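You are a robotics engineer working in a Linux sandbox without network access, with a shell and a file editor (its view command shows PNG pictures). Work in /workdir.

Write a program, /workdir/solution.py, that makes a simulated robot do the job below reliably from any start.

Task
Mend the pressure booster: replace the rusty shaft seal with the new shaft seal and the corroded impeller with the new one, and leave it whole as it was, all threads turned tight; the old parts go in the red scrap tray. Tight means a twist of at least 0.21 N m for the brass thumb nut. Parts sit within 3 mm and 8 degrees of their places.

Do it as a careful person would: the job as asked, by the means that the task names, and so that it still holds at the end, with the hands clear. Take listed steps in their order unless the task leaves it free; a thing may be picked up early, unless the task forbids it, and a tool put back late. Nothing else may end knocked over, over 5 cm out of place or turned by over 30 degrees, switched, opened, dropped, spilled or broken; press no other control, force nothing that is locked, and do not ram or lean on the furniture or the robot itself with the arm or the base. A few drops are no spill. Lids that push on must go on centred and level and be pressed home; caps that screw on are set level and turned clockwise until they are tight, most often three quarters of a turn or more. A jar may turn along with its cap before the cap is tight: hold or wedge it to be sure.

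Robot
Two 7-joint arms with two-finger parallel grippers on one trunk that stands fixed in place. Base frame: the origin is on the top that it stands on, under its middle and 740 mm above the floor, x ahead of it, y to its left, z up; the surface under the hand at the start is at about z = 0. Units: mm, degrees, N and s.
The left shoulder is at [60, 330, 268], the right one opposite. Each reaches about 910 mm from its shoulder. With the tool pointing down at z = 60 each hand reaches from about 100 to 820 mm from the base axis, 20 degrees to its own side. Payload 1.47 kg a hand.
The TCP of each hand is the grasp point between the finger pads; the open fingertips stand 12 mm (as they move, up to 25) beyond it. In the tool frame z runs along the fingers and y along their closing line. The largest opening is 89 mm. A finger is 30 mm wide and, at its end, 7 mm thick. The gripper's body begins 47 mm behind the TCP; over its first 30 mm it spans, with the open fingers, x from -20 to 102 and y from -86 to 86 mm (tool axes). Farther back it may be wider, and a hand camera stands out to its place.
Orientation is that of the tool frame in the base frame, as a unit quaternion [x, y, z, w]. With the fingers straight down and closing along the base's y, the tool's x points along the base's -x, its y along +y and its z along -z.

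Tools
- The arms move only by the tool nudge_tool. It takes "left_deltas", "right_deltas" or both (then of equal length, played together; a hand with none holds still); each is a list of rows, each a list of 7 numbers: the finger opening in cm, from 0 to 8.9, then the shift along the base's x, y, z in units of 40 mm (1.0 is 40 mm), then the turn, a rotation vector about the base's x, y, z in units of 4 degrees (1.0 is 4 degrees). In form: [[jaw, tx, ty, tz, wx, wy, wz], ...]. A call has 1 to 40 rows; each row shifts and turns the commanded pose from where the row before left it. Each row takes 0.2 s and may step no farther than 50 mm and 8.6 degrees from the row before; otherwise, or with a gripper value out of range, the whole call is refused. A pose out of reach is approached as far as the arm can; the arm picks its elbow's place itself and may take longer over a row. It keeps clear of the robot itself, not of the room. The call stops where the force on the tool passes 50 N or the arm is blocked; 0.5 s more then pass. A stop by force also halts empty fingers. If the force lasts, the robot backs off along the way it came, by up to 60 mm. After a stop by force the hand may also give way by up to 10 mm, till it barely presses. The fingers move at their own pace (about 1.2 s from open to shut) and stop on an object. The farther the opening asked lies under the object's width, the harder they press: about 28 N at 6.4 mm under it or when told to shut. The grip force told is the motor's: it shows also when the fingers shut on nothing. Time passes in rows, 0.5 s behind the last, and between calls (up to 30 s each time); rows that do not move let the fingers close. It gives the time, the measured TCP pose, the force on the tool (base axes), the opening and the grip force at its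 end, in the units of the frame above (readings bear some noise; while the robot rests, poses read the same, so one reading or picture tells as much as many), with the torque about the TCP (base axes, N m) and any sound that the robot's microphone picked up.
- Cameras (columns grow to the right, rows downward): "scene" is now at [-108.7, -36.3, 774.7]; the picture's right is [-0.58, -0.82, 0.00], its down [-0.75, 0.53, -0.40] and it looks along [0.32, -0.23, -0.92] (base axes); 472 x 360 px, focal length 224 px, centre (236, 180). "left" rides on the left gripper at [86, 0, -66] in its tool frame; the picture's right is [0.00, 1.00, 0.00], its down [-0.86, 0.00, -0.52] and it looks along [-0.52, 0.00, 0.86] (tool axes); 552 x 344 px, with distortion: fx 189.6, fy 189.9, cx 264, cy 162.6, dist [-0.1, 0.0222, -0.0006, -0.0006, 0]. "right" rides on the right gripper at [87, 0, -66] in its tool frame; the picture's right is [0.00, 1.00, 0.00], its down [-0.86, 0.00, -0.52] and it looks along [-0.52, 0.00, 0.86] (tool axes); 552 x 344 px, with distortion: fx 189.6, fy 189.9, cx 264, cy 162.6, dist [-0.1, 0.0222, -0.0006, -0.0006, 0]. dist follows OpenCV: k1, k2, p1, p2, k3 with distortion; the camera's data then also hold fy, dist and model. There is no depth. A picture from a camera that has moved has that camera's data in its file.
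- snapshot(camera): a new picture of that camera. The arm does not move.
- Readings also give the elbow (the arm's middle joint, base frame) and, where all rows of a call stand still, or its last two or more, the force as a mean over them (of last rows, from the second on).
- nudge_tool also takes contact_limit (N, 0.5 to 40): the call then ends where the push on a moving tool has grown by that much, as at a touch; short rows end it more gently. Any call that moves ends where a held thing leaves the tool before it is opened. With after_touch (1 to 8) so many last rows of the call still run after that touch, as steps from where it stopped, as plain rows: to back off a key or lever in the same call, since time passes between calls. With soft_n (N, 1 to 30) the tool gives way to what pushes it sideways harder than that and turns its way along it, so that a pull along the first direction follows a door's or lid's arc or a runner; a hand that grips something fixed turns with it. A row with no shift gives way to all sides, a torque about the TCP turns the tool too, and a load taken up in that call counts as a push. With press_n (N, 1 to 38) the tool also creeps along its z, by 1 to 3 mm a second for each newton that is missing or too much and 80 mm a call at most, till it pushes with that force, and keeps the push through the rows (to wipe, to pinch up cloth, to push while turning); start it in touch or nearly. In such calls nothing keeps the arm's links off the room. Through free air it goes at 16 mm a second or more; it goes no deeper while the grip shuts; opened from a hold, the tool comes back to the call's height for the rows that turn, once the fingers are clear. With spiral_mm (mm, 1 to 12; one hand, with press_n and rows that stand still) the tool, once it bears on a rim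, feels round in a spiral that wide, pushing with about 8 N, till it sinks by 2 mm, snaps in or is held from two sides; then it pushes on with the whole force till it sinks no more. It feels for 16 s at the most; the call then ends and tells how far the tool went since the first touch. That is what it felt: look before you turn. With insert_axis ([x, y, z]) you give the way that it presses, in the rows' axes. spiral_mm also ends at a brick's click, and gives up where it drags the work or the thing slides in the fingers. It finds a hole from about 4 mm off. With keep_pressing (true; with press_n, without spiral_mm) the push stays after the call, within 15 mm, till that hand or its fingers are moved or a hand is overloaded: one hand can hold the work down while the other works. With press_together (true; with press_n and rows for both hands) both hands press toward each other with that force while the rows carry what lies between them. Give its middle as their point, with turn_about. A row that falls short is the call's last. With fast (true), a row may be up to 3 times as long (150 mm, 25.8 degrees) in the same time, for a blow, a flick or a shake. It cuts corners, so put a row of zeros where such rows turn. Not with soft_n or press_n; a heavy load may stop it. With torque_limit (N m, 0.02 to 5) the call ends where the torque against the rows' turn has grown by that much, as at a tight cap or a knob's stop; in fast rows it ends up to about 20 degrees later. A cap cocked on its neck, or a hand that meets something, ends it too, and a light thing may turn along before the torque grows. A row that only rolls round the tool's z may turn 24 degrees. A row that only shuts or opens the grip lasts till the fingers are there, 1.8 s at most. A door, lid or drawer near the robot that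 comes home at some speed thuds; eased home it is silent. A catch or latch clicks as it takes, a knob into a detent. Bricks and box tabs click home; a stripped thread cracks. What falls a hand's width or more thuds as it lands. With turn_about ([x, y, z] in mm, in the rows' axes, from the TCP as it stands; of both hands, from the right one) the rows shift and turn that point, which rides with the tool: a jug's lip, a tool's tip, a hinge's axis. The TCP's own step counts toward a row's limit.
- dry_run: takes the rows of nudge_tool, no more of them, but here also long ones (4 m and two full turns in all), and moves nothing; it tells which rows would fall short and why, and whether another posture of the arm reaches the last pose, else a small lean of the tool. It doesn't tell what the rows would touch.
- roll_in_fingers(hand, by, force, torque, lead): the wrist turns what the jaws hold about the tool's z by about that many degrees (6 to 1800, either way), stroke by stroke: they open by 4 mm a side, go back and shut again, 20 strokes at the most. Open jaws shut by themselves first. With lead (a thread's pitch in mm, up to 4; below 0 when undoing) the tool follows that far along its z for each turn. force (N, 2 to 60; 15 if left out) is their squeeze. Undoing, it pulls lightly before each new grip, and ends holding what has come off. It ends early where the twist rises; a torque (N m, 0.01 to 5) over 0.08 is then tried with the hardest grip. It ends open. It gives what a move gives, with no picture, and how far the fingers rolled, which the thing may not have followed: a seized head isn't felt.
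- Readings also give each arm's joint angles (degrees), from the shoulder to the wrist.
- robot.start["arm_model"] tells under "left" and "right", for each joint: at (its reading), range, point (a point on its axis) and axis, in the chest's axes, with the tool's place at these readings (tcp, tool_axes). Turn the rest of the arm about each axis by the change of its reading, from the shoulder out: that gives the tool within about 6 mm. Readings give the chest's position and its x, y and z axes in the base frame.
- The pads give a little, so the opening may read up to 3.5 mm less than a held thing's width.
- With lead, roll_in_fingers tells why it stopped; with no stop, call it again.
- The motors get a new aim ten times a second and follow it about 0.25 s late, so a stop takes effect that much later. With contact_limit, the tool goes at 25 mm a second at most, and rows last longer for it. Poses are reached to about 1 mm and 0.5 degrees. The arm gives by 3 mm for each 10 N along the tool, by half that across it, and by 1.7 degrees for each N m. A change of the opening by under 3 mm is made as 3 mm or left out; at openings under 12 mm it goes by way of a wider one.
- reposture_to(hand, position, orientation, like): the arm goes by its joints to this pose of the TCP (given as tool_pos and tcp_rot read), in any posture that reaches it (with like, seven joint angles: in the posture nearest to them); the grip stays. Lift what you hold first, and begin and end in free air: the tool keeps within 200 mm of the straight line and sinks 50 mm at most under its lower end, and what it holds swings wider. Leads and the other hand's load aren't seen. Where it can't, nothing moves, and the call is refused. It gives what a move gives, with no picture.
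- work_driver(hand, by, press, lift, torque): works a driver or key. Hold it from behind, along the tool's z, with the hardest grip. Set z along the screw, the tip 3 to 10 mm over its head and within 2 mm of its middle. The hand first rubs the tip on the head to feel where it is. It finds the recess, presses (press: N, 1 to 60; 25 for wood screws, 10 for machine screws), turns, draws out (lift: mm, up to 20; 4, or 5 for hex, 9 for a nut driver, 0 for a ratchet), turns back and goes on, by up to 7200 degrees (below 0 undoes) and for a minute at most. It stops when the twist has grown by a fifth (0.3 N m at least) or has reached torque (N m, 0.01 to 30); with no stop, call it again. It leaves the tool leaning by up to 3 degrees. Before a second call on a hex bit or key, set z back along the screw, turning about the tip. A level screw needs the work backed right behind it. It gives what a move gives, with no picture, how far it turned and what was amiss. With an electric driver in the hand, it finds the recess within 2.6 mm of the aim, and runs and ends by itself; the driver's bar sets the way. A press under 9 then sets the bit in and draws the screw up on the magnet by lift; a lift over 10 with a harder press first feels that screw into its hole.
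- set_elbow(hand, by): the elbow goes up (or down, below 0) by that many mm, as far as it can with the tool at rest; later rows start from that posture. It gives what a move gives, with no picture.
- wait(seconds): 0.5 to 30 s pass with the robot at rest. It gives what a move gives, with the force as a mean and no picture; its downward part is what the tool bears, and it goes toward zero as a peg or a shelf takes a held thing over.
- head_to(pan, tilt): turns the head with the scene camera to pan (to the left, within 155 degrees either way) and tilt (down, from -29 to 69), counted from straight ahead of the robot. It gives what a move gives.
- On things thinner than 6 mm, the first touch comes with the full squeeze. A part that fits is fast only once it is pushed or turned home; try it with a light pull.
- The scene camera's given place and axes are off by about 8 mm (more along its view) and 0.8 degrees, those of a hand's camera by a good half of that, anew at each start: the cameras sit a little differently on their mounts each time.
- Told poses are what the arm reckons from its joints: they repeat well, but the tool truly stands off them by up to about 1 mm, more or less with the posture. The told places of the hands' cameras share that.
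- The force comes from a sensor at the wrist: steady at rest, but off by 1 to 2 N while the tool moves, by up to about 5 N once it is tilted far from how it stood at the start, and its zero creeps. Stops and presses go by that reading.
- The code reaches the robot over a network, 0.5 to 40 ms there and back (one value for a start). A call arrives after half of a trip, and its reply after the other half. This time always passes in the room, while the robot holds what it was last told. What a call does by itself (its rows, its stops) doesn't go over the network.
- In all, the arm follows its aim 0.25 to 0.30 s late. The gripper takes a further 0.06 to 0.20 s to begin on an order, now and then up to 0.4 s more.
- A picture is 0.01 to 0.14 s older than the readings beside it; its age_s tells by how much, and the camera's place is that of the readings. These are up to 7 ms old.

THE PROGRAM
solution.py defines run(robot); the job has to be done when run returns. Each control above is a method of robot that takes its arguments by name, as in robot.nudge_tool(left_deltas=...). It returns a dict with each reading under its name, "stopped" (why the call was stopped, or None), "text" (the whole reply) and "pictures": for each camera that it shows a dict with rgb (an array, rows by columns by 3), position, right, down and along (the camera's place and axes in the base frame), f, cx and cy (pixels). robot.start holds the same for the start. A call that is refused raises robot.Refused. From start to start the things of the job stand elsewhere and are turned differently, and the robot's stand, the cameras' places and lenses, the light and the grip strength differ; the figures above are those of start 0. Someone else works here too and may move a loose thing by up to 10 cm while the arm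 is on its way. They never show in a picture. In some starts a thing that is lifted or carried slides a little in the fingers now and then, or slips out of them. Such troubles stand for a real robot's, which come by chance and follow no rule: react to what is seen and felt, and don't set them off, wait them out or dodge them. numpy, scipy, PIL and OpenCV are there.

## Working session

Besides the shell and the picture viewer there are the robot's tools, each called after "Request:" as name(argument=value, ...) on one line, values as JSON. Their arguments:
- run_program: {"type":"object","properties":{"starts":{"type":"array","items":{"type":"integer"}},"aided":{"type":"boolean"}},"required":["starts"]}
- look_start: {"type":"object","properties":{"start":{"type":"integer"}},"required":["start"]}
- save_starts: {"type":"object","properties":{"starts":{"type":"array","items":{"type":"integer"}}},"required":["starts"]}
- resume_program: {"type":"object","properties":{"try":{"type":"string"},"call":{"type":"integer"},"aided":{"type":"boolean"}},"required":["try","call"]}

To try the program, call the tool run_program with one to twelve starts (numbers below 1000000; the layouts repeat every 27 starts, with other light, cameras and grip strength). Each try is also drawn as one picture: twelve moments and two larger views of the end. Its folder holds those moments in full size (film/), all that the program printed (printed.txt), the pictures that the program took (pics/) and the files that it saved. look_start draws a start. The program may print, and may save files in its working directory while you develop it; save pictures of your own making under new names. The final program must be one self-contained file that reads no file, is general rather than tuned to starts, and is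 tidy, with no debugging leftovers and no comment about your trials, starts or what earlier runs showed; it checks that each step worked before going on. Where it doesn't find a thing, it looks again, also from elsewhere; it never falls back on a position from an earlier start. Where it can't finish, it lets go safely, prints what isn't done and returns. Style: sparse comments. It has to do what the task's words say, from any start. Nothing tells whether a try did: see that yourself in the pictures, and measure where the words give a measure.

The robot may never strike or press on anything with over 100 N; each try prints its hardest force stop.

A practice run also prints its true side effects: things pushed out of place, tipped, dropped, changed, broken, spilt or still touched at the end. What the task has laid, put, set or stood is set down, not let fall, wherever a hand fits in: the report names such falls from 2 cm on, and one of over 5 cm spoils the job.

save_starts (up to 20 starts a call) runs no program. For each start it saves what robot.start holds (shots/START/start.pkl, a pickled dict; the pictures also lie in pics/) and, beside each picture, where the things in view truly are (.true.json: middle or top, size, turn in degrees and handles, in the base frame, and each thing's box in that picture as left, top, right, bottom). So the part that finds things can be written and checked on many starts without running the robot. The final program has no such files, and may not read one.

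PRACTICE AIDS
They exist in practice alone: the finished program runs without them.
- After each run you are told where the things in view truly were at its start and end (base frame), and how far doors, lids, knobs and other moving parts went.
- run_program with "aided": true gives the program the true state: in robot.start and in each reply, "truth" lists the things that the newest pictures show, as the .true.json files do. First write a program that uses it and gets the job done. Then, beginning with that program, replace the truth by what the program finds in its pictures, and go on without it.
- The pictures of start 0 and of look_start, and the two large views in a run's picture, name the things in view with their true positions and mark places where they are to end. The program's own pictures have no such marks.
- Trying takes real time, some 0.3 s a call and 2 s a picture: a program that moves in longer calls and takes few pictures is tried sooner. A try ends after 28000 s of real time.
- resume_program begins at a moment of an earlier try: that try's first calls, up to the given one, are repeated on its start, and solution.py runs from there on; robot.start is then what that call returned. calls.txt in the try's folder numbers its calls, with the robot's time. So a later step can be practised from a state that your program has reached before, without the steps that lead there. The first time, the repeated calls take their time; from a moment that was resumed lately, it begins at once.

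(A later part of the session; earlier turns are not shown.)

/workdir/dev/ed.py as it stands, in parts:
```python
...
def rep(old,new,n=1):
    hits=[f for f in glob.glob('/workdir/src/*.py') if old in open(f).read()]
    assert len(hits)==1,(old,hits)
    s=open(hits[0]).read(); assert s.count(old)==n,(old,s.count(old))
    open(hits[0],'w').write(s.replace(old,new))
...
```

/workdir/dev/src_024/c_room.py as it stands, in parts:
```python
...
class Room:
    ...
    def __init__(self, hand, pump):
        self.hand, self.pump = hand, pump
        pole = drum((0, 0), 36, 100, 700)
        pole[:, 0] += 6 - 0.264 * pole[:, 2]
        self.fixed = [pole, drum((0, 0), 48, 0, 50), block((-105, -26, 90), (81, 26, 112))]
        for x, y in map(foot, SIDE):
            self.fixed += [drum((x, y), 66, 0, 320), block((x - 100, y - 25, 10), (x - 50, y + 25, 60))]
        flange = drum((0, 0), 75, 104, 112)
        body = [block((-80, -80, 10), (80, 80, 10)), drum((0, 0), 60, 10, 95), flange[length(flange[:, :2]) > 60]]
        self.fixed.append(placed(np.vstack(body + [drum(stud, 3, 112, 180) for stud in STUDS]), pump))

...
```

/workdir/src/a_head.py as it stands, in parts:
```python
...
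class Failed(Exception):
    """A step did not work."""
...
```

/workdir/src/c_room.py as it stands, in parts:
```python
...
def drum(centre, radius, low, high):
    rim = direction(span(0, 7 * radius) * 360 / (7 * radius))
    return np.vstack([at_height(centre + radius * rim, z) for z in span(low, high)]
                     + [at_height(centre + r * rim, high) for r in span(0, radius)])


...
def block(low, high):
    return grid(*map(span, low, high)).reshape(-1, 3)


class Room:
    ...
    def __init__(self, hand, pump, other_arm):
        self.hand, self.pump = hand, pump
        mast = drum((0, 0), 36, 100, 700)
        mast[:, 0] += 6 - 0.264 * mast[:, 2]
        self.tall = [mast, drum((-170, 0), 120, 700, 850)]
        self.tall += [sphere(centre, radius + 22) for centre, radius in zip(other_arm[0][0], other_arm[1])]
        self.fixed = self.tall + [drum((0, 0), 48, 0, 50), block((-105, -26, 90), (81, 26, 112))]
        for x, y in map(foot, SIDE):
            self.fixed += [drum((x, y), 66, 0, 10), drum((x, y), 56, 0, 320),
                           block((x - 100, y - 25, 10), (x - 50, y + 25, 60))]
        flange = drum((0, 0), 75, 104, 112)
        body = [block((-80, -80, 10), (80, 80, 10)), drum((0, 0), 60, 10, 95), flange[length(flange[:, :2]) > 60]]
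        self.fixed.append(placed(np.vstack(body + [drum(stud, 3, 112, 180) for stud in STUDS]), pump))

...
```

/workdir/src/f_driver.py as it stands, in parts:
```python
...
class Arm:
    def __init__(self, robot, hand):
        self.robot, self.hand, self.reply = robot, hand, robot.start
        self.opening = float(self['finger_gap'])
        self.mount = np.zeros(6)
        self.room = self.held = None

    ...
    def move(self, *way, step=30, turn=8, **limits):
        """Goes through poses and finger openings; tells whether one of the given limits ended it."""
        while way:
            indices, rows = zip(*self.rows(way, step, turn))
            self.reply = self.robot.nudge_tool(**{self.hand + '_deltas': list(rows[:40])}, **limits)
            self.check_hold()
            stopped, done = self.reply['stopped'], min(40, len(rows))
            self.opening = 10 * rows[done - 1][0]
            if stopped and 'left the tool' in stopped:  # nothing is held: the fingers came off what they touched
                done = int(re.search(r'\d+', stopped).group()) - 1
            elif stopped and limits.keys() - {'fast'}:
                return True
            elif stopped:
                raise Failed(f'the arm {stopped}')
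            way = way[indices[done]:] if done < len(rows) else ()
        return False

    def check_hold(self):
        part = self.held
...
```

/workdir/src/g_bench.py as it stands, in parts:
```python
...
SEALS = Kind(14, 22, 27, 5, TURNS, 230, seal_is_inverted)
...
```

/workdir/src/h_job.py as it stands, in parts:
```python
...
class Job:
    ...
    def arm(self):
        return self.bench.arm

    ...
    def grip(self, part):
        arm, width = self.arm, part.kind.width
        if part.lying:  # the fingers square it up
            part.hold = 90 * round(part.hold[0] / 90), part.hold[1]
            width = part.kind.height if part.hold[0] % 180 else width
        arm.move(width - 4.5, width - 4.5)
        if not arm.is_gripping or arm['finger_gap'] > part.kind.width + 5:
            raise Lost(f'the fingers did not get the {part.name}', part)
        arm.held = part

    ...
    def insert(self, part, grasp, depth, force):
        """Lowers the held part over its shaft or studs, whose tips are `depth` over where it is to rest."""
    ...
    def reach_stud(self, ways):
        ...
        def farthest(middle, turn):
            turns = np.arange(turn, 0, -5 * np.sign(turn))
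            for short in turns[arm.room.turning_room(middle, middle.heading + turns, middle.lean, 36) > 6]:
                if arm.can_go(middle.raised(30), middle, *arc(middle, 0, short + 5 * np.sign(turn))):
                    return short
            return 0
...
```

```bash
cd /workdir; ./at 031_start73 1 60 2 170 | cut -c1-170 | head -70
```

```text
60 attempt.take_off.unscrew.reach_stud.farthest.can_go DRY ["left hand would fall short: row 10 (row 10: the arm would meet the robot's body; short by 1.0 mm and 9.0 degr
61 attempt.take_off.unscrew.reach_stud.farthest.can_go DRY ["left hand would fall short: row 9 (row 9: the arm would meet the robot's body; short by 0.0 mm and 5.0 degree
 > reach_stud [121.2 234.9 174.0] -62.2 10 130.0
63 unscrew.settle 144.6 [122.5 231.5 223.2] F [-0.3 0.2 -0.1] Tz 0.00 gap 35.9 N0
64 take_off.unscrew 146.0 [122.5 231.8 192.4] F [-0.2 0.2 -0.2] Tz 0.00 gap 35.9 N0
65 feel_nut.swivel 147.9 [124.8 233.7 193.4] F [0.4 -0.2 0.7] Tz -0.08 gap 26.8 N22
66 unscrew.feel_nut 149.0 [124.8 233.7 193.4] F [-0.4 -0.3 -0.3] Tz -0.01 gap 35.9 N0
67 feel_nut.swivel 151.6 [119.5 232.4 192.4] F [-5.0 1.4 0.9] Tz -0.08 gap 26.8 N22
68 unscrew.feel_nut 153.1 [119.5 232.4 192.4] F [0.1 0.5 -0.1] Tz 0.01 gap 35.9 N0
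 > feel_nut [-0.9 0.2]
69 stroke.swivel 156.6 [122.3 234.0 192.3] F [-2.9 3.0 0.0] Tz -0.04 gap 26.0 N21 left hand out of reach approached as far as the arm can: row 11 (row 11: the arm would m
 # nut [120 235 172] -4 0
70 stroke.swivel 161.8 [124.7 234.8 194.8] F [-0.1 0.3 -0.1] Tz 0.00 gap 36.5 N0
 # nut [120 235 172] 115 0
71 stroke.swivel 164.2 [119.0 232.3 193.2] F [-0.2 0.6 0.1] Tz 0.00 gap 36.5 N0 left hand out of reach approached as far as the arm can: row 9 (row 9: the arm would meet 
72 stroke.swivel 168.5 [123.2 235.2 194.8] F [0.4 -0.5 0.1] Tz -0.02 gap 36.5 N0
 # nut [120 235 173] -110 0
73 stroke.swivel 170.8 [119.0 232.5 194.4] F [-0.1 0.5 0.0] Tz 0.01 gap 36.5 N0 left hand out of reach approached as far as the arm can: row 9 (row 9: the arm would meet 
74 stroke.swivel 174.1 [122.5 234.0 195.6] F [-0.3 2.0 0.0] Tz 0.02 gap 26.0 N20 left hand out of reach approached as far as the arm can: row 10 (row 10: the arm would me
 # nut [120 235 173] -2 0
75 stroke.swivel 179.5 [124.1 234.3 196.5] F [-0.3 0.1 -0.6] Tz -0.01 gap 36.5 N0
 # nut [120 235 173] 115 0
76 stroke.swivel 181.8 [118.9 232.7 195.0] F [-0.2 0.1 -0.1] Tz 0.01 gap 36.5 N0 left hand out of reach approached as far as the arm can: row 9 (row 9: the arm would meet
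77 stroke.swivel 182.5 [118.8 232.7 194.9] F [-0.2 0.2 -0.2] Tz 0.00 gap 36.5 N0 left hand out of reach approached as far as the arm can: row 1 (row 1: the arm would meet
78 stroke.swivel 183.3 [118.8 232.7 195.0] F [-0.2 0.2 -0.1] Tz 0.00 gap 36.5 N0 left hand out of reach approached as far as the arm can: row 1 (row 1: the arm would meet
79 stroke.swivel 184.0 [118.8 232.7 195.0] F [-0.2 0.3 0.0] Tz 0.01 gap 36.5 N0 left hand out of reach approached as far as the arm can: row 1 (row 1: the arm would meet 
80 stroke.swivel 184.7 [118.8 232.7 195.0] F [-0.2 0.3 -0.1] Tz 0.00 gap 36.5 N0 left hand out of reach approached as far as the arm can: row 1 (row 1: the arm would meet
81 stroke.swivel 185.5 [118.8 232.7 195.0] F [-0.2 0.2 -0.2] Tz 0.00 gap 36.5 N0 left hand out of reach approached as far as the arm can: row 1 (row 1: the arm would meet
82 stroke.swivel 186.2 [118.8 232.7 195.0] F [0.0 0.3 -0.1] Tz 0.01 gap 36.5 N0 left hand out of reach approached as far as the arm can: row 1 (row 1: the arm would meet 
83 stroke.swivel 186.9 [118.8 232.7 195.0] F [-0.1 0.1 -0.1] Tz 0.01 gap 36.5 N0 left hand out of reach approached as far as the arm can: row 1 (row 1: the arm would meet
84 stroke.swivel 187.6 [118.8 232.7 195.0] F [-0.1 0.3 0.0] Tz 0.00 gap 36.5 N0 left hand out of reach approached as far as the arm can: row 1 (row 1: the arm would meet 
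85 stroke.swivel 188.4 [118.8 232.7 195.0] F [-0.3 0.0 -0.1] Tz 0.00 gap 36.5 N0 left hand out of reach approached as far as the arm can: row 1 (row 1: the arm would meet
86 stroke.swivel 189.1 [118.8 232.7 195.0] F [-0.3 0.3 -0.1] Tz 0.00 gap 36.5 N0 left hand out of reach approached as far as the arm can: row 1 (row 1: the arm would meet
87 unscrew.swivel 190.4 [121.1 232.5 200.3] F [-0.5 0.1 -0.3] Tz 0.00 gap 36.5 N0
88 unscrew.grip 192.3 [121.0 232.3 200.4] F [-0.6 0.0 0.0] Tz 0.00 gap 27.9 N21
89 unscrew.touch 193.5 [121.0 232.3 200.4] F [-0.7 0.1 -0.1] Tz 0.00 gap 27.9 N21 STOP4 touch; the commanded pose now lies on the row's line as far along as the tool got
90 unscrew.release 194.5 [121.0 232.3 200.4] F [-0.6 0.2 -0.1] Tz -0.01 gap 38.8 N0
91 stroke.swivel 196.0 [119.2 232.6 200.2] F [0.0 0.4 -0.3] Tz 0.01 gap 38.8 N0 left hand out of reach approached as far as the arm can: row 5 (row 5: the arm would meet 
92 stroke.swivel 197.2 [119.2 232.6 200.2] F [0.1 0.5 -0.2] Tz 0.01 gap 35.9 N0 left hand out of reach approached as far as the arm can: row 1 (row 1: the arm would meet 
93 stroke.swivel 198.0 [119.2 232.6 200.2] F [0.0 0.3 -0.3] Tz 0.01 gap 35.9 N0 left hand out of reach approached as far as the arm can: row 1 (row 1: the arm would meet 
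94 unscrew.swivel 199.3 [121.3 232.4 200.2] F [-0.1 0.2 0.0] Tz 0.01 gap 35.9 N0
95 unscrew.grip 201.1 [121.1 232.3 200.2] F [-0.4 -0.2 0.1] Tz 0.01 gap 27.9 N21
 # nut [120 235 173] 114 0
96 unscrew.touch 202.4 [121.1 232.3 200.2] F [-0.3 0.0 0.2] Tz 0.02 gap 27.9 N21 STOP4 touch; the commanded pose now lies on the row's line as far along as the tool got
97 unscrew.release 203.6 [121.1 232.3 200.2] F [-0.1 0.2 0.1] Tz 0.01 gap 38.8 N0
98 stroke.swivel 205.1 [119.2 232.7 200.1] F [0.2 0.1 0.0] Tz 0.02 gap 38.8 N0 left hand out of reach approached as far as the arm can: row 5 (row 5: the arm would meet t
99 stroke.swivel 206.3 [119.2 232.6 200.1] F [0.2 0.2 0.0] Tz 0.02 gap 35.9 N0 left hand out of reach approached as far as the arm can: row 1 (row 1: the arm would meet t
100 stroke.swivel 207.1 [119.2 232.6 200.1] F [0.1 0.2 0.0] Tz 0.01 gap 35.9 N0 left hand out of reach approached as far as the arm can: row 1 (row 1: the arm would meet 
101 stroke.swivel 207.8 [119.2 232.6 200.1] F [0.0 0.2 0.1] Tz 0.01 gap 35.9 N0 left hand out of reach approached as far as the arm can: row 1 (row 1: the arm would meet 
102 stroke.swivel 208.5 [119.2 232.6 200.1] F [0.1 0.2 0.1] Tz 0.01 gap 35.9 N0 left hand out of reach approached as far as the arm can: row 1 (row 1: the arm would meet 
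103 unscrew.swivel 209.8 [121.6 231.7 200.3] F [-0.2 -0.2 -0.3] Tz 0.00 gap 35.9 N0
104 unscrew.grip 211.9 [121.6 231.9 200.4] F [-0.4 -0.4 -0.3] Tz 0.00 gap 27.9 N21
105 unscrew.touch 213.2 [121.6 231.9 200.4] F [-0.1 -0.2 -0.5] Tz 0.02 gap 27.9 N21 STOP4 touch; the commanded pose now lies on the row's line as far along as the tool go
106 unscrew.release 214.3 [121.6 231.9 200.4] F [-0.1 -0.3 -0.5] Tz 0.00 gap 38.8 N0
107 stroke.swivel 215.9 [119.2 232.2 200.4] F [0.0 0.1 -0.3] Tz 0.02 gap 38.8 N0 left hand out of reach approached as far as the arm can: row 5 (row 5: the arm would meet
108 stroke.swivel 217.1 [119.1 232.3 200.3] F [0.0 0.1 -0.5] Tz 0.02 gap 35.9 N0 left hand out of reach approached as far as the arm can: row 1 (row 1: the arm would meet
109 stroke.swivel 217.8 [119.1 232.3 200.3] F [0.1 0.0 -0.4] Tz 0.02 gap 35.9 N0 left hand out of reach approached as far as the arm can: row 1 (row 1: the arm would meet
110 stroke.swivel 218.6 [119.1 232.3 200.3] F [0.0 0.2 -0.3] Tz 0.01 gap 35.9 N0 left hand out of reach approached as far as the arm can: row 1 (row 1: the arm would meet
111 stroke.swivel 219.3 [119.1 232.3 200.3] F [-0.2 0.1 -0.3] Tz 0.01 gap 35.9 N0 left hand out of reach approached as far as the arm can: row 1 (row 1: the arm would mee
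112 stroke.swivel 220.0 [119.1 232.3 200.3] F [0.1 0.0 -0.3] Tz 0.02 gap 35.9 N0 left hand out of reach approached as far as the arm can: row 1 (row 1: the arm would meet
113 stroke.swivel 220.8 [119.1 232.3 200.3] F [0.0 0.2 -0.3] Tz 0.02 gap 35.9 N0 left hand out of reach approached as far as the arm can: row 1 (row 1: the arm would meet
114 stroke.swivel 221.5 [119.1 232.3 200.3] F [-0.2 0.1 -0.4] Tz 0.01 gap 35.9 N0 left hand out of reach approached as far as the arm can: row 1 (row 1: the arm would mee
115 stroke.swivel 222.2 [119.1 232.3 200.3] F [0.0 0.0 -0.4] Tz 0.02 gap 35.9 N0 left hand out of reach approached as far as the arm can: row 1 (row 1: the arm would meet
116 stroke.swivel 223.0 [119.1 232.3 200.3] F [-0.1 0.0 -0.2] Tz 0.01 gap 35.9 N0 left hand out of reach approached as far as the arm can: row 1 (row 1: the arm would mee
117 unscrew.swivel 224.3 [121.6 232.2 199.8] F [0.0 0.3 0.0] Tz 0.01 gap 35.9 N0
118 unscrew.grip 226.1 [121.6 232.2 201.0] F [-0.7 0.8 3.2] Tz 0.00 gap 27.9 N21
119 unscrew.touch 227.5 [121.5 232.2 201.0] F [0.0 0.1 0.3] Tz 0.01 gap 27.9 N22 STOP4 touch; the commanded pose now lies on the row's line as far along as the tool got
120 unscrew.release 228.7 [121.6 232.2 200.9] F [0.0 0.4 0.1] Tz 0.01 gap 38.8 N0
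PRINT While taking the nuts off: a nut does not come off.
121 recover.let_go 229.4 [121.5 232.2 200.9] F [0.0 0.4 0.1] Tz 0.01 gap 38.8 N0
```

```bash
cd /workdir; ./at 031_start142 1 6 12 190
```

```text
218 attempt.scrap.fetch.pick.approach.hover.travel.swing_to 501.5 [84.0 -145.6 368.6] F [0.1 -0.7 0.2] Tz 0.02 gap 39.5 N0
 > approach rusty seal True (120 10)
220 fetch.pick 503.0 [96.2 -166.9 226.5] F [-0.4 -1.1 0.0] Tz 0.02 gap 39.5 N0
221 pick.settle 504.0 [94.1 -163.3 173.3] F [0.4 -0.7 0.4] Tz -0.01 gap 39.5 N0
222 fetch.pick 505.9 [96.6 -167.3 149.1] F [0.1 -0.6 0.5] Tz 0.02 gap 39.5 N0
223 pick.grip 507.5 [96.3 -167.6 149.0] F [0.1 -0.8 0.5] Tz 0.03 gap 27.4 N18
224 fetch.pick 509.1 [96.4 -166.5 174.9] F [0.2 -0.4 0.5] Tz 0.01 gap 20.5 N0 STOP7 the held thing left the tool
PRINT While scrapping the rusty seal: the rusty seal slipped out of the fingers.
225 recover.let_go 510.3 [96.5 -166.6 174.9] F [-0.1 -0.7 0.3] Tz 0.01 gap 35.7 N0
226 let_go.rise 512.2 [81.7 -139.8 369.0] F [-0.1 -0.1 -0.1] Tz -0.03 gap 35.7 N0
227 attempt.recover.seek.look_from.travel.swing_to 516.0 [83.7 -155.5 368.8] F [0.0 -0.7 0.1] Tz -0.01 gap 35.7 N0
228 attempt.recover.seek.look_from.look SNAP
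 # rusty shaft seal [98 -170 129] -96 1
229 attempt.recover.seek.look_from.travel.swing_to 518.4 [82.1 -181.8 368.8] F [-0.3 -0.9 0.2] Tz -0.01 gap 35.7 N0
230 attempt.recover.seek.look_from.look SNAP
231 attempt.recover.seek.look_from.travel.swing_to 520.9 [107.1 -187.4 368.7] F [0.3 -0.6 -0.3] Tz -0.03 gap 35.7 N0
232 attempt.recover.seek.look_from.look SNAP
233 attempt.recover.seek.look_from.travel.swing_to 523.3 [117.2 -163.5 369.0] F [0.0 -0.9 0.6] Tz -0.03 gap 35.7 N0
234 attempt.recover.seek.look_from.look SNAP
 > search 4 600 0.69 [107.3 -183.1 0.0 1.0] 0.65 [81.7 -185.6 0.0 1.0]
 > search 4 72 1.54 [97.8 -172.0 115.0 -1.0]
 > search 4 52
 > search 4 3 1.57 [96.2 -169.2 119.0 1.0]
 > search 4 3 1.60 [97.5 -170.5 123.0 -1.0]
 > search 4 3 1.61 [97.5 -169.2 127.0 -1.0]
 > search 4 3 1.60 [96.2 -168.6 131.0 -1.0]
 > search 4 3 1.47 [95.6 -168.6 135.0 -1.0]
 > search 4 3 1.27 [95.6 -167.3 139.0 -1.0]
 > search 4 3 1.16 [95.6 -166.1 143.0 -1.0]
 > search 4 3 1.05 [95.0 -165.5 147.0 -1.0]
 > search 4 3 0.96 [90.0 -170.5 151.0 1.0]
 > search 4 3 0.95 [90.0 -171.7 155.0 0.0]
 > search 4 3 0.87 [90.0 -171.7 159.0 1.0]
 > search 4 3 0.70 [90.0 -171.1 163.0 1.0]
 > search 4 3 0.69 [105.0 -178.0 167.0 1.0]
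 > search 4 3 0.58 [102.5 -176.1 171.0 1.0]
 > search 4 3 0.56 [104.3 -163.6 175.0 1.0]
 > search 4 3 0.56 [105.0 -163.6 179.0 1.0]
235 attempt.recover.seek.examine.look_closely.hover.travel.swing_to 529.8 [97.2 -169.2 368.7] F [-0.2 -1.0 0.4] Tz 0.00 gap 35.7 N0
```

```bash
cd /workdir; for r in 028_start73 029_start73 030_start73 031_start73 031_start71 028_start71 031_start144 031_start138; do echo == $r; grep "> reach_stud" runs/$r/log.txt | head -8; done; grep -E "^(56|57|58|59|60|61|62|69|71|77) " runs/031_start73/log.txt | cut -c1-420; grep -c "out of reach" runs/0{28,29,30,31}*/log.txt | grep -v ":0"
```

```text
== 028_start73
    > reach_stud [211.0, 179.1, 171.5] -45.0 0 270.0
    > reach_stud [121.2, 234.9, 174.0] -57.2 10 110.0
    > reach_stud [120.5, 124.5, 171.5] -73.6 0 270.0
== 029_start73
    > reach_stud [210.9, 178.9, 171.5] -45.0 0 270.0
    > reach_stud [121.2, 234.8, 174.0] -57.3 10 110.0
    > reach_stud [120.4, 124.3, 171.5] -73.6 0 270.0
    > reach_stud [210.2, 180.0, 171.5] -45.0 0 270.0
    > reach_stud [119.8, 235.2, 174.0] -57.8 10 110.0
    > reach_stud [119.8, 124.6, 171.5] -73.8 0 270.0
== 030_start73
    > reach_stud [211.0, 179.0, 171.5] -45.0 0 270.0
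== 031_start73
    > reach_stud [210.9, 179.1, 171.5] -45.0 0 270.0
    > reach_stud [121.2, 234.9, 174.0] -62.2 10 130.0
    > reach_stud [120.2, 235.1, 174.0] -60.1 10 125.0
    > reach_stud [120.4, 124.5, 171.5] -73.6 0 270.0
    > reach_stud [210.1, 180.0, 171.5] -45.0 0 270.0
    > reach_stud [119.8, 235.1, 174.0] -55.3 10 135.0
    > reach_stud [119.8, 235.1, 174.0] -60.3 10 125.0
    > reach_stud [119.8, 235.1, 174.0] -57.8 10 140.0
== 031_start71
    > reach_stud [210.4, 182.2, 171.5] -44.5 0 270.0
    > reach_stud [119.6, 236.4, 174.0] -57.5 10 120.0
    > reach_stud [120.8, 126.0, 171.5] -73.4 0 270.0
    > reach_stud [210.1, 180.5, 171.5] -44.9 0 270.0
    > reach_stud [120.2, 235.7, 174.0] -54.9 10 135.0
    > reach_stud [120.2, 235.7, 174.0] -59.9 10 125.0
    > reach_stud [120.2, 235.7, 174.0] -57.4 10 130.0
    > reach_stud [120.3, 235.7, 174.0] -59.9 10 125.0
== 028_start71
    > reach_stud [210.2, 182.3, 171.5] -44.5 0 270.0
    > reach_stud [119.5, 236.6, 174.0] -57.5 10 110.0
    > reach_stud [120.7, 126.1, 171.5] -73.4 0 270.0
    > reach_stud [210.0, 180.5, 171.5] -44.9 0 270.0
    > reach_stud [120.1, 235.7, 174.0] -57.5 10 110.0
    > reach_stud [120.2, 125.3, 171.5] -73.6 0 270.0
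== 031_start144
    > reach_stud [210.5, 180.2, 171.5] -44.9 0 270.0
    > reach_stud [120.3, 235.3, 174.0] -60.0 10 125.0
    > reach_stud [120.4, 124.9, 171.5] -73.6 0 270.0
    > reach_stud [210.2, 179.9, 171.5] -45.0 0 270.0
    > reach_stud [120.1, 235.3, 174.0] -55.1 10 135.0
    > reach_stud [120.1, 235.3, 174.0] -60.1 10 125.0
    > reach_stud [119.7, 235.2, 174.0] -57.8 10 140.0
    > reach_stud [119.7, 235.2, 174.0] -60.3 10 125.0
== 031_start138
    > reach_stud [39.3, 169.0, 171.5] -97.3 0 270.0
    > reach_stud [129.6, 114.0, 171.5] -72.1 0 270.0
    > reach_stud [129.3, 224.5, 171.5] -59.2 0 175.0
    > reach_stud [129.1, 225.4, 171.5] -74.1 0 185.0
    > reach_stud [128.8, 225.9, 171.5] -51.5 0 140.0
    > reach_stud [130.0, 225.6, 171.5] -73.7 0 185.0
    > reach_stud [129.9, 225.2, 171.5] -53.8 0 145.0
    > reach_stud [39.8, 170.2, 171.5] -97.2 0 270.0
56 attempt.take_off.unscrew.move 141.5 [219.1, 20.4, 369.3] F [-0.3, 0.3, 0.0] Tz 0.01 gap 35.9 N0 q7 -4
57 attempt.take_off.unscrew.reach_stud.hover.travel.swing_to 143.0 [137.2, 211.1, 368.3] F [-0.3, -0.3, -0.2] Tz -0.01 gap 35.9 N0 q7 -1
60 attempt.take_off.unscrew.reach_stud.farthest.can_go DRY ["left hand would fall short: row 10 (row 10: the arm would meet the robot's body; short by 1.0 mm and 9.0 degrees; no clear posture reaches the last pose from here; it does with the tool turned by [14.0, 5.0, -3.0] degrees about th"]
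61 attempt.take_off.unscrew.reach_stud.farthest.can_go DRY ["left hand would fall short: row 9 (row 9: the arm would meet the robot's body; short by 0.0 mm and 5.0 degrees; no clear posture reaches the last pose from here; it does with the tool turned by [14.0, 3.0, -3.0] degrees about the "]
69 attempt.take_off.unscrew.stroke.swivel.move 156.6 [122.3, 234.0, 192.3] F [-2.9, 3.0, 0.0] Tz -0.04 gap 26.0 N21 q7 8 left hand out of reach, approached as far as the arm can: row 11 (row 11: the arm would meet the robot's body; short by 1.0 mm and 14.0 degrees)
71 attempt.take_off.unscrew.stroke.swivel.move 164.2 [119.0, 232.3, 193.2] F [-0.2, 0.6, 0.1] Tz 0.00 gap 36.5 N0 q7 -45 left hand out of reach, approached as far as the arm can: row 9 (row 9: the arm would meet the robot's body; short by 0.0 mm and 5.0 degrees)
77 attempt.take_off.unscrew.stroke.swivel.move 182.5 [118.8, 232.7, 194.9] F [-0.2, 0.2, -0.2] Tz 0.00 gap 36.5 N0 q7 -44 left hand out of reach, approached as far as the arm can: row 1 (row 1: the arm would meet the robot's body; short by 1.0 mm and 6.0 degrees)
runs/031_start138/log.txt:300
runs/031_start142/log.txt:30
runs/031_start144/log.txt:105
runs/031_start71/log.txt:96
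runs/031_start73/log.txt:159
```

```bash
cd /workdir; cat dev/debug.py
```

```text
# ======== dev only ========
import json as _json, sys as _sys, time as _time, traceback as _tb
def _log(*a):
    with open('log.txt','a') as f: f.write(' '.join(str(np.round(x,1).tolist()) if isinstance(x,(np.ndarray,np.floating,float)) else str(x) for x in a)+'\n')
_print=print
def print(*a): _print(*a); _log('PRINT',*a)
class _Spy:
    def __init__(s,r): s._r=r; s.start=r.start; s.Refused=r.Refused; s.n=0; s.T=set(); s.job=None
    def __getattr__(s,name):
        f=getattr(s._r,name)
        def call(**kw):
            fr=_sys._getframe(1); st=[]; part=None
            while fr and fr.f_code.co_name!='run':
                if not fr.f_code.co_name.startswith(('<','_')): st.append(fr.f_code.co_name)
                for k in ('part','nut'):
                    if isinstance(fr.f_locals.get(k),Part) and part is None: part=fr.f_locals[k]
                fr=fr.f_back
            where='.'.join(st[::-1]); s.n+=1
            try: r=f(**kw)
            except s.Refused as e: _log(s.n,where,name,'REFUSED',e); raise
            h=kw.get('hand') or ('left' if 'left_deltas' in kw else 'right' if 'right_deltas' in kw else None)
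            extra=[l[:230] for l in r['text'].split('\n') if not l.startswith(('t:','left_','right_','chest','head','left joints allow','right joints allow','stops so'))]
            if name=='dry_run':
                if 'would fall short' in r['text']: _log(s.n,where,'DRY',extra)
            elif h: _log(s.n,where,r['t'],r[h+'_tool_pos'],'F',r[h+'_force'],'Tz',r[h+'_torque'][2].__format__('.2f'),'gap',r[h+'_finger_gap'],'N%.0f'%r[h+'_gripper_force'],'q7',round(r[h+'_joint angles'][6]),*extra,*([r[h+'_joint angles']] if 'leant' in r['text'] or 'blocked' in r['text'] else []))
            if name=='snapshot':
                arm=s.job.arm if s.job else None
                _log(s.n,where,'SNAP')
                with open('snaps.jsonl','a') as fo: fo.write(_json.dumps(dict(n=s.n,where=where,cam=kw['camera'],part=part and part.name,pose=part and part.pose,hold=part and part.hold,hand=arm and list(arm.pose),mount=arm and arm.mount,truth=[{k:v for k,v in t.items() if k!='box'} for t in r.get('truth',[])]),default=lambda x:np.asarray(x).tolist())+'\n')
            if name!='dry_run':
                now={' '.join(str(t.get(k)) for k in ('name','centre','yaw','tilt')).replace('.0','') for t in r.get('truth',[]) if 'centre' in t}
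                for l in sorted(now-s.T): _log('        #',l)
                s.T|=now
            return r
        return call
def _trace(obj,name,show):
    f=getattr(obj,name) if obj else globals()[name]
    def _g(*a,**k):
        r=f(*a,**k); _log('    >',name,*show(r,*a)); return r
    setattr(obj,name,_g) if obj else globals().__setitem__(name,_g)
_trace(None,'search',lambda r,v,sh,c,reach,*a:[len(v),reach]+[x for s,p in sorted(r,key=lambda f:-f[0])[:2] for x in ('%.2f'%s,p)])
_trace(None,'calibrate',lambda r,*a:list(r) if r else [None])
_trace(Bench,'seek',lambda r,j,p,*a:[p.name,p.pose,p.lying])
_trace(Bench,'see',lambda r,j,p,*a:[p.name,r,p.pose])
_trace(Job,'slide',lambda r,j,p,*a:[p.name,*r])
_trace(Job,'approach',lambda r,j,p,*a:[p.name,r,p.hold and (int(p.hold[0]),p.hold[1])])
_trace(Bench,'free_spots',lambda r,j,p,*a:[p.name,*[x[:2] for x in r]])
_trace(Job,'reach_stud',lambda r,*a:[*r[0],r[1]])
_trace(Job,'feel_nut',lambda r,*a:[r])
_trace(Job,'tipping_place',lambda r,*a:[r])
_trace(Job,'holds_inverted',lambda r,*a:[r])
_trace(None,'match',lambda r,v,sh,*a:[len(v),sh.period,'%.2f'%r[0],r[1]])
_run=run
def run(robot):
    spy=_Spy(robot); init=Job.__init__
    def _i(j,r): init(j,r); spy.job=j
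    Job.__init__=_i; t=_time.time()
    try: _run(spy)
    except Exception: _log(_tb.format_exc()); raise
    _log('real',_time.time()-t,'cpu',_time.process_time())
```

```bash
cd /workdir; cat dev/scatter.py | head -50; python3 dev/scatter.py '031*' | cut -c1-190
```

```text
import sys,re,glob,json,numpy as np
for f in sorted(glob.glob('/workdir/runs/'+sys.argv[1]+'/log.txt')):
    L=open(f).read().split('\n')
    try: S=[json.loads(l) for l in open(f[:-7]+'snaps.jsonl')]
    except: continue
    for i,l in enumerate(L):
        m=re.search(r'the (\w+ )?(\w+) slipped',l)
        if l.startswith('PRINT') and m:
            c=[k for k in range(i) if re.match(r'\d+ .*gap',L[k])][-1]
            g=re.match(r'(\d+) (\S+) \S+ (\[.*?\])',L[c]); p=np.array(eval(g[3]))
            s=[s for s in S if s['n']<int(g[1])][-1]
            T=[re.search(r'(\[.*?\]) \S+ (\S+)',x) for x in L[c:i+40] if x.strip().startswith('#') and m[2] in x]
            if not T: continue
            d0,d1=(np.array(eval(t[1]))-p for t in (T[0],T[-1]))
            a=(np.degrees(np.arctan2(d0[1],d0[0]))-s['hand'][1]+180)%360-180
            print(f"{f.split('/')[3]:14}{m[2]:9}{g[2].split('.')[-2]:10} z {p[2]:4.0f} lean {s['hand'][2]:3.0f} first {np.hypot(*d0[:2]):4.0f} dir {a:5.0f} last {np.hypot(*d1[:2]):4.0f} tilt {T[-1][2]}")
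031_start116  nut      rise       z  260 lean   0 first  234 dir  -174 last  249 tilt 180
031_start136  casing   set_down   z  202 lean  -0 first   37 dir  -166 last   40 tilt 0
031_start138  seal     pick       z  207 lean  10 first    7 dir    -6 last    7 tilt 6
031_start138  nut      rise       z  154 lean   0 first   50 dir   -41 last   50 tilt 180
031_start138  nut      travel     z  334 lean   0 first   47 dir   116 last   50 tilt 0
031_start140  impeller rise       z  252 lean  10 first  169 dir    86 last  170 tilt 180
031_start142  seal     pick       z  175 lean   0 first    4 dir    25 last    4 tilt 1
031_start142  seal     pick       z  175 lean  -0 first    2 dir   132 last    2 tilt 1
031_start142  seal     pick       z  175 lean  -0 first    2 dir   140 last    2 tilt 2
031_start142  seal     pick       z  177 lean  -0 first    2 dir    29 last    2 tilt 2
031_start142  seal     pick       z  178 lean  -0 first    2 dir    32 last    2 tilt 2
031_start142  seal     pick       z  178 lean   0 first    1 dir   147 last    1 tilt 1
031_start142  seal     pick       z  179 lean  -0 first    2 dir    40 last    2 tilt 0
031_start142  seal     pick       z  180 lean  -0 first    2 dir    36 last    2 tilt 2
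031_start142  seal     pick       z  179 lean  -0 first    3 dir   101 last    3 tilt 1
031_start142  seal     pick       z  179 lean   0 first    1 dir    13 last    1 tilt 2
031_start142  seal     pick       z  179 lean   0 first    2 dir    38 last    2 tilt 3
031_start144  seal     pick       z  192 lean   0 first    1 dir   155 last    1 tilt 3
031_start155  nut      travel     z  274 lean  -0 first  102 dir    96 last  102 tilt 180
031_start160  casing   travel     z  302 lean  -0 first   85 dir   -50 last   85 tilt 0
031_start71   nut      set_down   z  126 lean   0 first  227 dir   -18 last  252 tilt 180
031_start73   casing   set_down   z  134 lean   0 first    4 dir   -44 last    4 tilt 0
```

```bash
cd /workdir; for g in '025*' '026*' '028*' '029*' '030*'; do python3 dev/scatter.py "$g" | cut -c1-170; done
```

```text
025_start58   nut      travel     z  368 lean  -0 first   50 dir    29 last   50 tilt 180
025_start58   nut      travel     z  389 lean  -0 first  178 dir  -108 last  222 tilt 180
025_start58   nut      rise       z  161 lean  10 first   20 dir  -176 last  314 tilt 180
025_start69   impeller pick       z  204 lean   0 first    2 dir    90 last    2 tilt 0
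025_start69   impeller rise       z  368 lean   0 first    0 dir   -54 last    1 tilt 0
025_start73   nut      set_down   z   40 lean   0 first   41 dir     0 last   41 tilt 180
025_start73   impeller rise       z  161 lean   0 first    3 dir    96 last    3 tilt 0
025_start78   nut      rise       z  319 lean  -0 first   31 dir   152 last  435 tilt 180
028_start116  nut      rise       z  284 lean   0 first  180 dir  -135 last  384 tilt 0
028_start73   casing   set_down   z  134 lean  -0 first  118 dir   172 last  118 tilt 0
028_start73   casing   rise       z  368 lean  18 first  245 dir   -30 last  246 tilt 137
028_start78   seal     travel     z  328 lean   0 first  113 dir    43 last  112 tilt 90
029_start116  impeller pick       z  216 lean  -0 first    0 dir    10 last    0 tilt 0
029_start135  nut      rise       z  201 lean  -0 first   66 dir   -45 last   66 tilt 38
029_start136  casing   set_down   z  207 lean  -0 first    3 dir   -59 last    3 tilt 0
029_start138  seal     rise       z  289 lean  10 first  320 dir   165 last 1153 tilt 90
029_start139  impeller rise       z  265 lean   0 first    3 dir  -177 last    3 tilt 0
029_start140  casing   set_down   z  235 lean  -0 first  152 dir   155 last   93 tilt 143
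029_start142  nut      rise       z  283 lean   0 first  146 dir    21 last  129 tilt 180
029_start142  casing   pick       z  224 lean   0 first    0 dir   -57 last    0 tilt 0
029_start69   nut      travel     z  369 lean   0 first  295 dir    73 last  289 tilt 0
029_start69   impeller pick       z  205 lean  -0 first    0 dir    76 last    0 tilt 0
029_start73   nut      set_down   z   99 lean  -0 first    2 dir  -161 last    2 tilt 0
029_start73   seal     pick       z  206 lean  10 first    7 dir    86 last    7 tilt 11
029_start73   impeller rise       z  286 lean  32 first   34 dir   163 last   35 tilt 0
029_start73   nut      rise       z  208 lean  10 first   43 dir  -125 last   43 tilt 180
030_start140  casing   rise       z  228 lean  -0 first   16 dir   -41 last   16 tilt 0
030_start140  nut      rise       z  174 lean  -0 first  111 dir    31 last  111 tilt 180
030_start144  nut      rise       z  284 lean   0 first   12 dir  -172 last   12 tilt 0
030_start144  nut      pick       z  221 lean  10 first    3 dir   176 last    3 tilt 0
030_start144  nut      pick       z  221 lean  10 first    3 dir  -174 last    3 tilt 0
030_start144  nut      set_down   z  112 lean   0 first    2 dir   149 last    2 tilt 0
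030_start149  casing   set_down   z  126 lean   0 first    2 dir  -127 last    2 tilt 0
030_start149  nut      rise       z  134 lean   0 first   39 dir     6 last   39 tilt 180
030_start149  nut      travel     z  283 lean  -0 first    3 dir   -89 last    3 tilt 180
030_start155  nut      travel     z  284 lean  -0 first  171 dir  -176 last  171 tilt 90
030_start160  nut      rise       z  284 lean   0 first   34 dir   -59 last   34 tilt 0
```

```bash
cd /workdir; cat dev/ed.py; cat dev/replay.py; cat dev/tip_test.py
python3 - <<'E'
import sys; sys.path.insert(0,'dev')
from ed import *
rep("""[drum((x, y), 66, 0, 10), drum((x, y), 56, 0, 320),
                           block(""","""[drum((x, y), 66, 0, 320), block(""")
rep("""        arm.move(width - 4.5, width - 4.5)
""","""        squeeze = 8 if part.kind is SEALS and part.on_pump else 4.5  # a seal sits tight on its shaft
        arm.move(width - squeeze, width - squeeze)
""")
rep("""                raise Failed(f'the arm {stopped}')
            way =""","""                raise Failed(f'the arm {stopped}')
            elif 'out of reach' in self.reply['text']:
                self.shortfalls += 1
                raise Failed('the arm fell short')
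            way =""")
rep("""        self.mount = np.zeros(6)
""","""        self.mount, self.shortfalls = np.zeros(6), 0
""")
rep("""            turns = np.arange(turn, 0, -5 * np.sign(turn))
""","""            turns, spare = np.arange(turn, 0, -5 * np.sign(turn)), (5 + 10 * arm.shortfalls) * np.sign(turn)
""")
rep("short + 5 * np.sign(turn))):","short + spare)):")
E
```

```text
import glob
def rep(old,new,n=1):
    hits=[f for f in glob.glob('/workdir/src/*.py') if old in open(f).read()]
    assert len(hits)==1,(old,hits)
    s=open(hits[0]).read(); assert s.count(old)==n,(old,s.count(old))
    open(hits[0],'w').write(s.replace(old,new))
def fn(name,new):
    "replace a function or method by name"
    import re
    for f in glob.glob('/workdir/src/*.py'):
        s=open(f).read(); m=re.search(r'^( *)def '+name+r'\(',s,re.M)
        if not m: continue
        ind=len(m.group(1)); lines=s[m.start():].split('\n'); k=1
        while k<len(lines) and (not lines[k].strip() or len(lines[k])-len(lines[k].lstrip())>ind): k+=1
        while not lines[k-1].strip(): k-=1
        old='\n'.join(lines[:k]); rest=s[m.start()+len(old):]
        open(f,'w').write(s[:m.start()]+new.strip('\n')+(rest if new else rest.lstrip('\n'))); return
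    raise KeyError(name)
"replays a run's survey offline: j=replay('028_start69')"
import sys,time; sys.path.insert(0,'/workdir/dev')
from data import *
exec(src())
np.set_printoptions(precision=0,suppress=True,linewidth=200)
class FA:
    def can_go(s,*a): return True
    def hover(s,p,l=0): s.last=p; return True
def replay(run):
    k=int(run.split('start')[1])%27; S=[s for s in snaps(run) if 'survey' in s['where'] and s['cam']!='scene']
    V=[View(pic(s['file'])) for s in S]; n=sum('find_pump' in s['where'] for s in S)
    j=Job(None); b=j.bench
    def fp():
        mount,b.pump=calibrate(V[:n],np.array([*LAY[k]['pump'][:2],0,0.]))
        for v in V: v.remount(mount)
        near,far=sorted(SIDE,key=lambda h:length(foot(h)-b.pump[:2]))
        q=postures(far,at_height(foot(far)+[330,0],480),attitude(-90*SIDE[far]))[0]
        b.arm=FA(); b.arm.hand=near; b.arm.room=Room(near,b.pump,balls(far,q,89)); return V[:n]
    b.find_pump=fp; b.look_round=lambda:[V[n:]]
    b.head_views=lambda:[View(pic(f)) for f in files('runs/'+run,'scene',True)]
    b.survey(); return j
def draw(j,marks=()):
    b=j.bench; im=np.dstack([b.bare*120+40]*3).astype(np.uint8)
    im[b.distance(b.arm.room.fixed+b.loose())<5]=(0,0,200)
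    im[b.arm.room.inside(SET_DOWN_ZONE,b.cells)<0,0]=255
    im=cv2.resize(im,None,fx=2,fy=2,interpolation=0)
    def px(p): return tuple(int(v) for v in ((p[:2]-b.cells[0,0,:2])*0.4)[::-1])
    for p,c,r in marks: cv2.circle(im,px(p),r,c,1)
    return im[::-1,::-1]
if __name__=='__main__':
    ims=[]
    for run in sys.argv[1:]:
        j=replay(run); b=j.bench; M=[]
        for part in b.nuts+[b.casing]:
            t=time.time(); F=b.free_spots(part); t=time.time()-t
            print(run,part.name,'%.1fs'%t,*[f"{s[:2]}:{j.costs(part,s,TURNS,[0]).min():.0f}" for s in F])
            part.hold=0,0
            try: part.pose=j.carry(part,F)[0]; M.append((part.pose,(0,255,0),int(part.kind.radius*.4)))
            except Failed as e: print(e)
        ims.append(label(draw(j,M),run))
    tile(ims,2,'/workdir/v/a.png')
def why(room,q,ok,others,opening=40):
    if not ok.all(): return 'j'+''.join(map(str,np.flatnonzero(((q<JOINT_RANGE[0])|(q>JOINT_RANGE[1])).any(0))+1))
    c,r=balls(room.hand,q,opening); P=np.vstack(room.fixed+others); d,i=cKDTree(P).query(c); d[:,:4]=999
    A=np.array([room.inside(WORK_ZONE,c),d,np.where(r>17,c[...,2],999)])-r; k,n,m=np.unravel_index(A.argmin(),A.shape)
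    return f"{A.min():.0f} {['zone',P[i[n,m]],'bench'][k]} l{n} b{m}"
import sys; sys.path.insert(0,'/workdir/dev')
from replay import *
from multiprocessing import Pool
R={int(d.split('start')[1][:-12])%27:d.split('/')[3] for d in sorted(glob.glob('/workdir/runs/0[23]*/snaps.jsonl'))}
def f(k):
    try:
        j=replay(R[k]); b=j.bench; out=[]
        for part in b.nuts+[b.casing]:
            part.hold=0,0; F=b.free_spots(part); part.pose=j.carry(part,F)[0]; out.append(f'{len(F)}{part.pose[:2]}')
        for s in (b.new_seal,b.nuts[0]):
            t=time.time(); s.hold=0,0
            try: p=j.tipping_place(s); g=reaching(p[:3],p[3],TIPPING[0]); out+=[p,round(min(b.arm.room.clearance(g,40,b.loose(s))[0],b.arm.room.turning_room(g.raised(8),p[3],TIPPING,40,b.loose(s)).min())),'%.0fs'%(time.time()-t)]
            except Failed: out+=['NONE']
            for q in (b.new_seal,b.new_impeller,b.casing): q.pose=b.seat(117)
            b.old_impeller.pose=b.tray_spots(b.old_impeller)[0]
    except Exception as e: return k,R[k],repr(e)
    return k,*out
with Pool(2) as P:
    for r in P.imap(f,[int(a) for a in sys.argv[1:]] or sorted(R)): print(*r)
```

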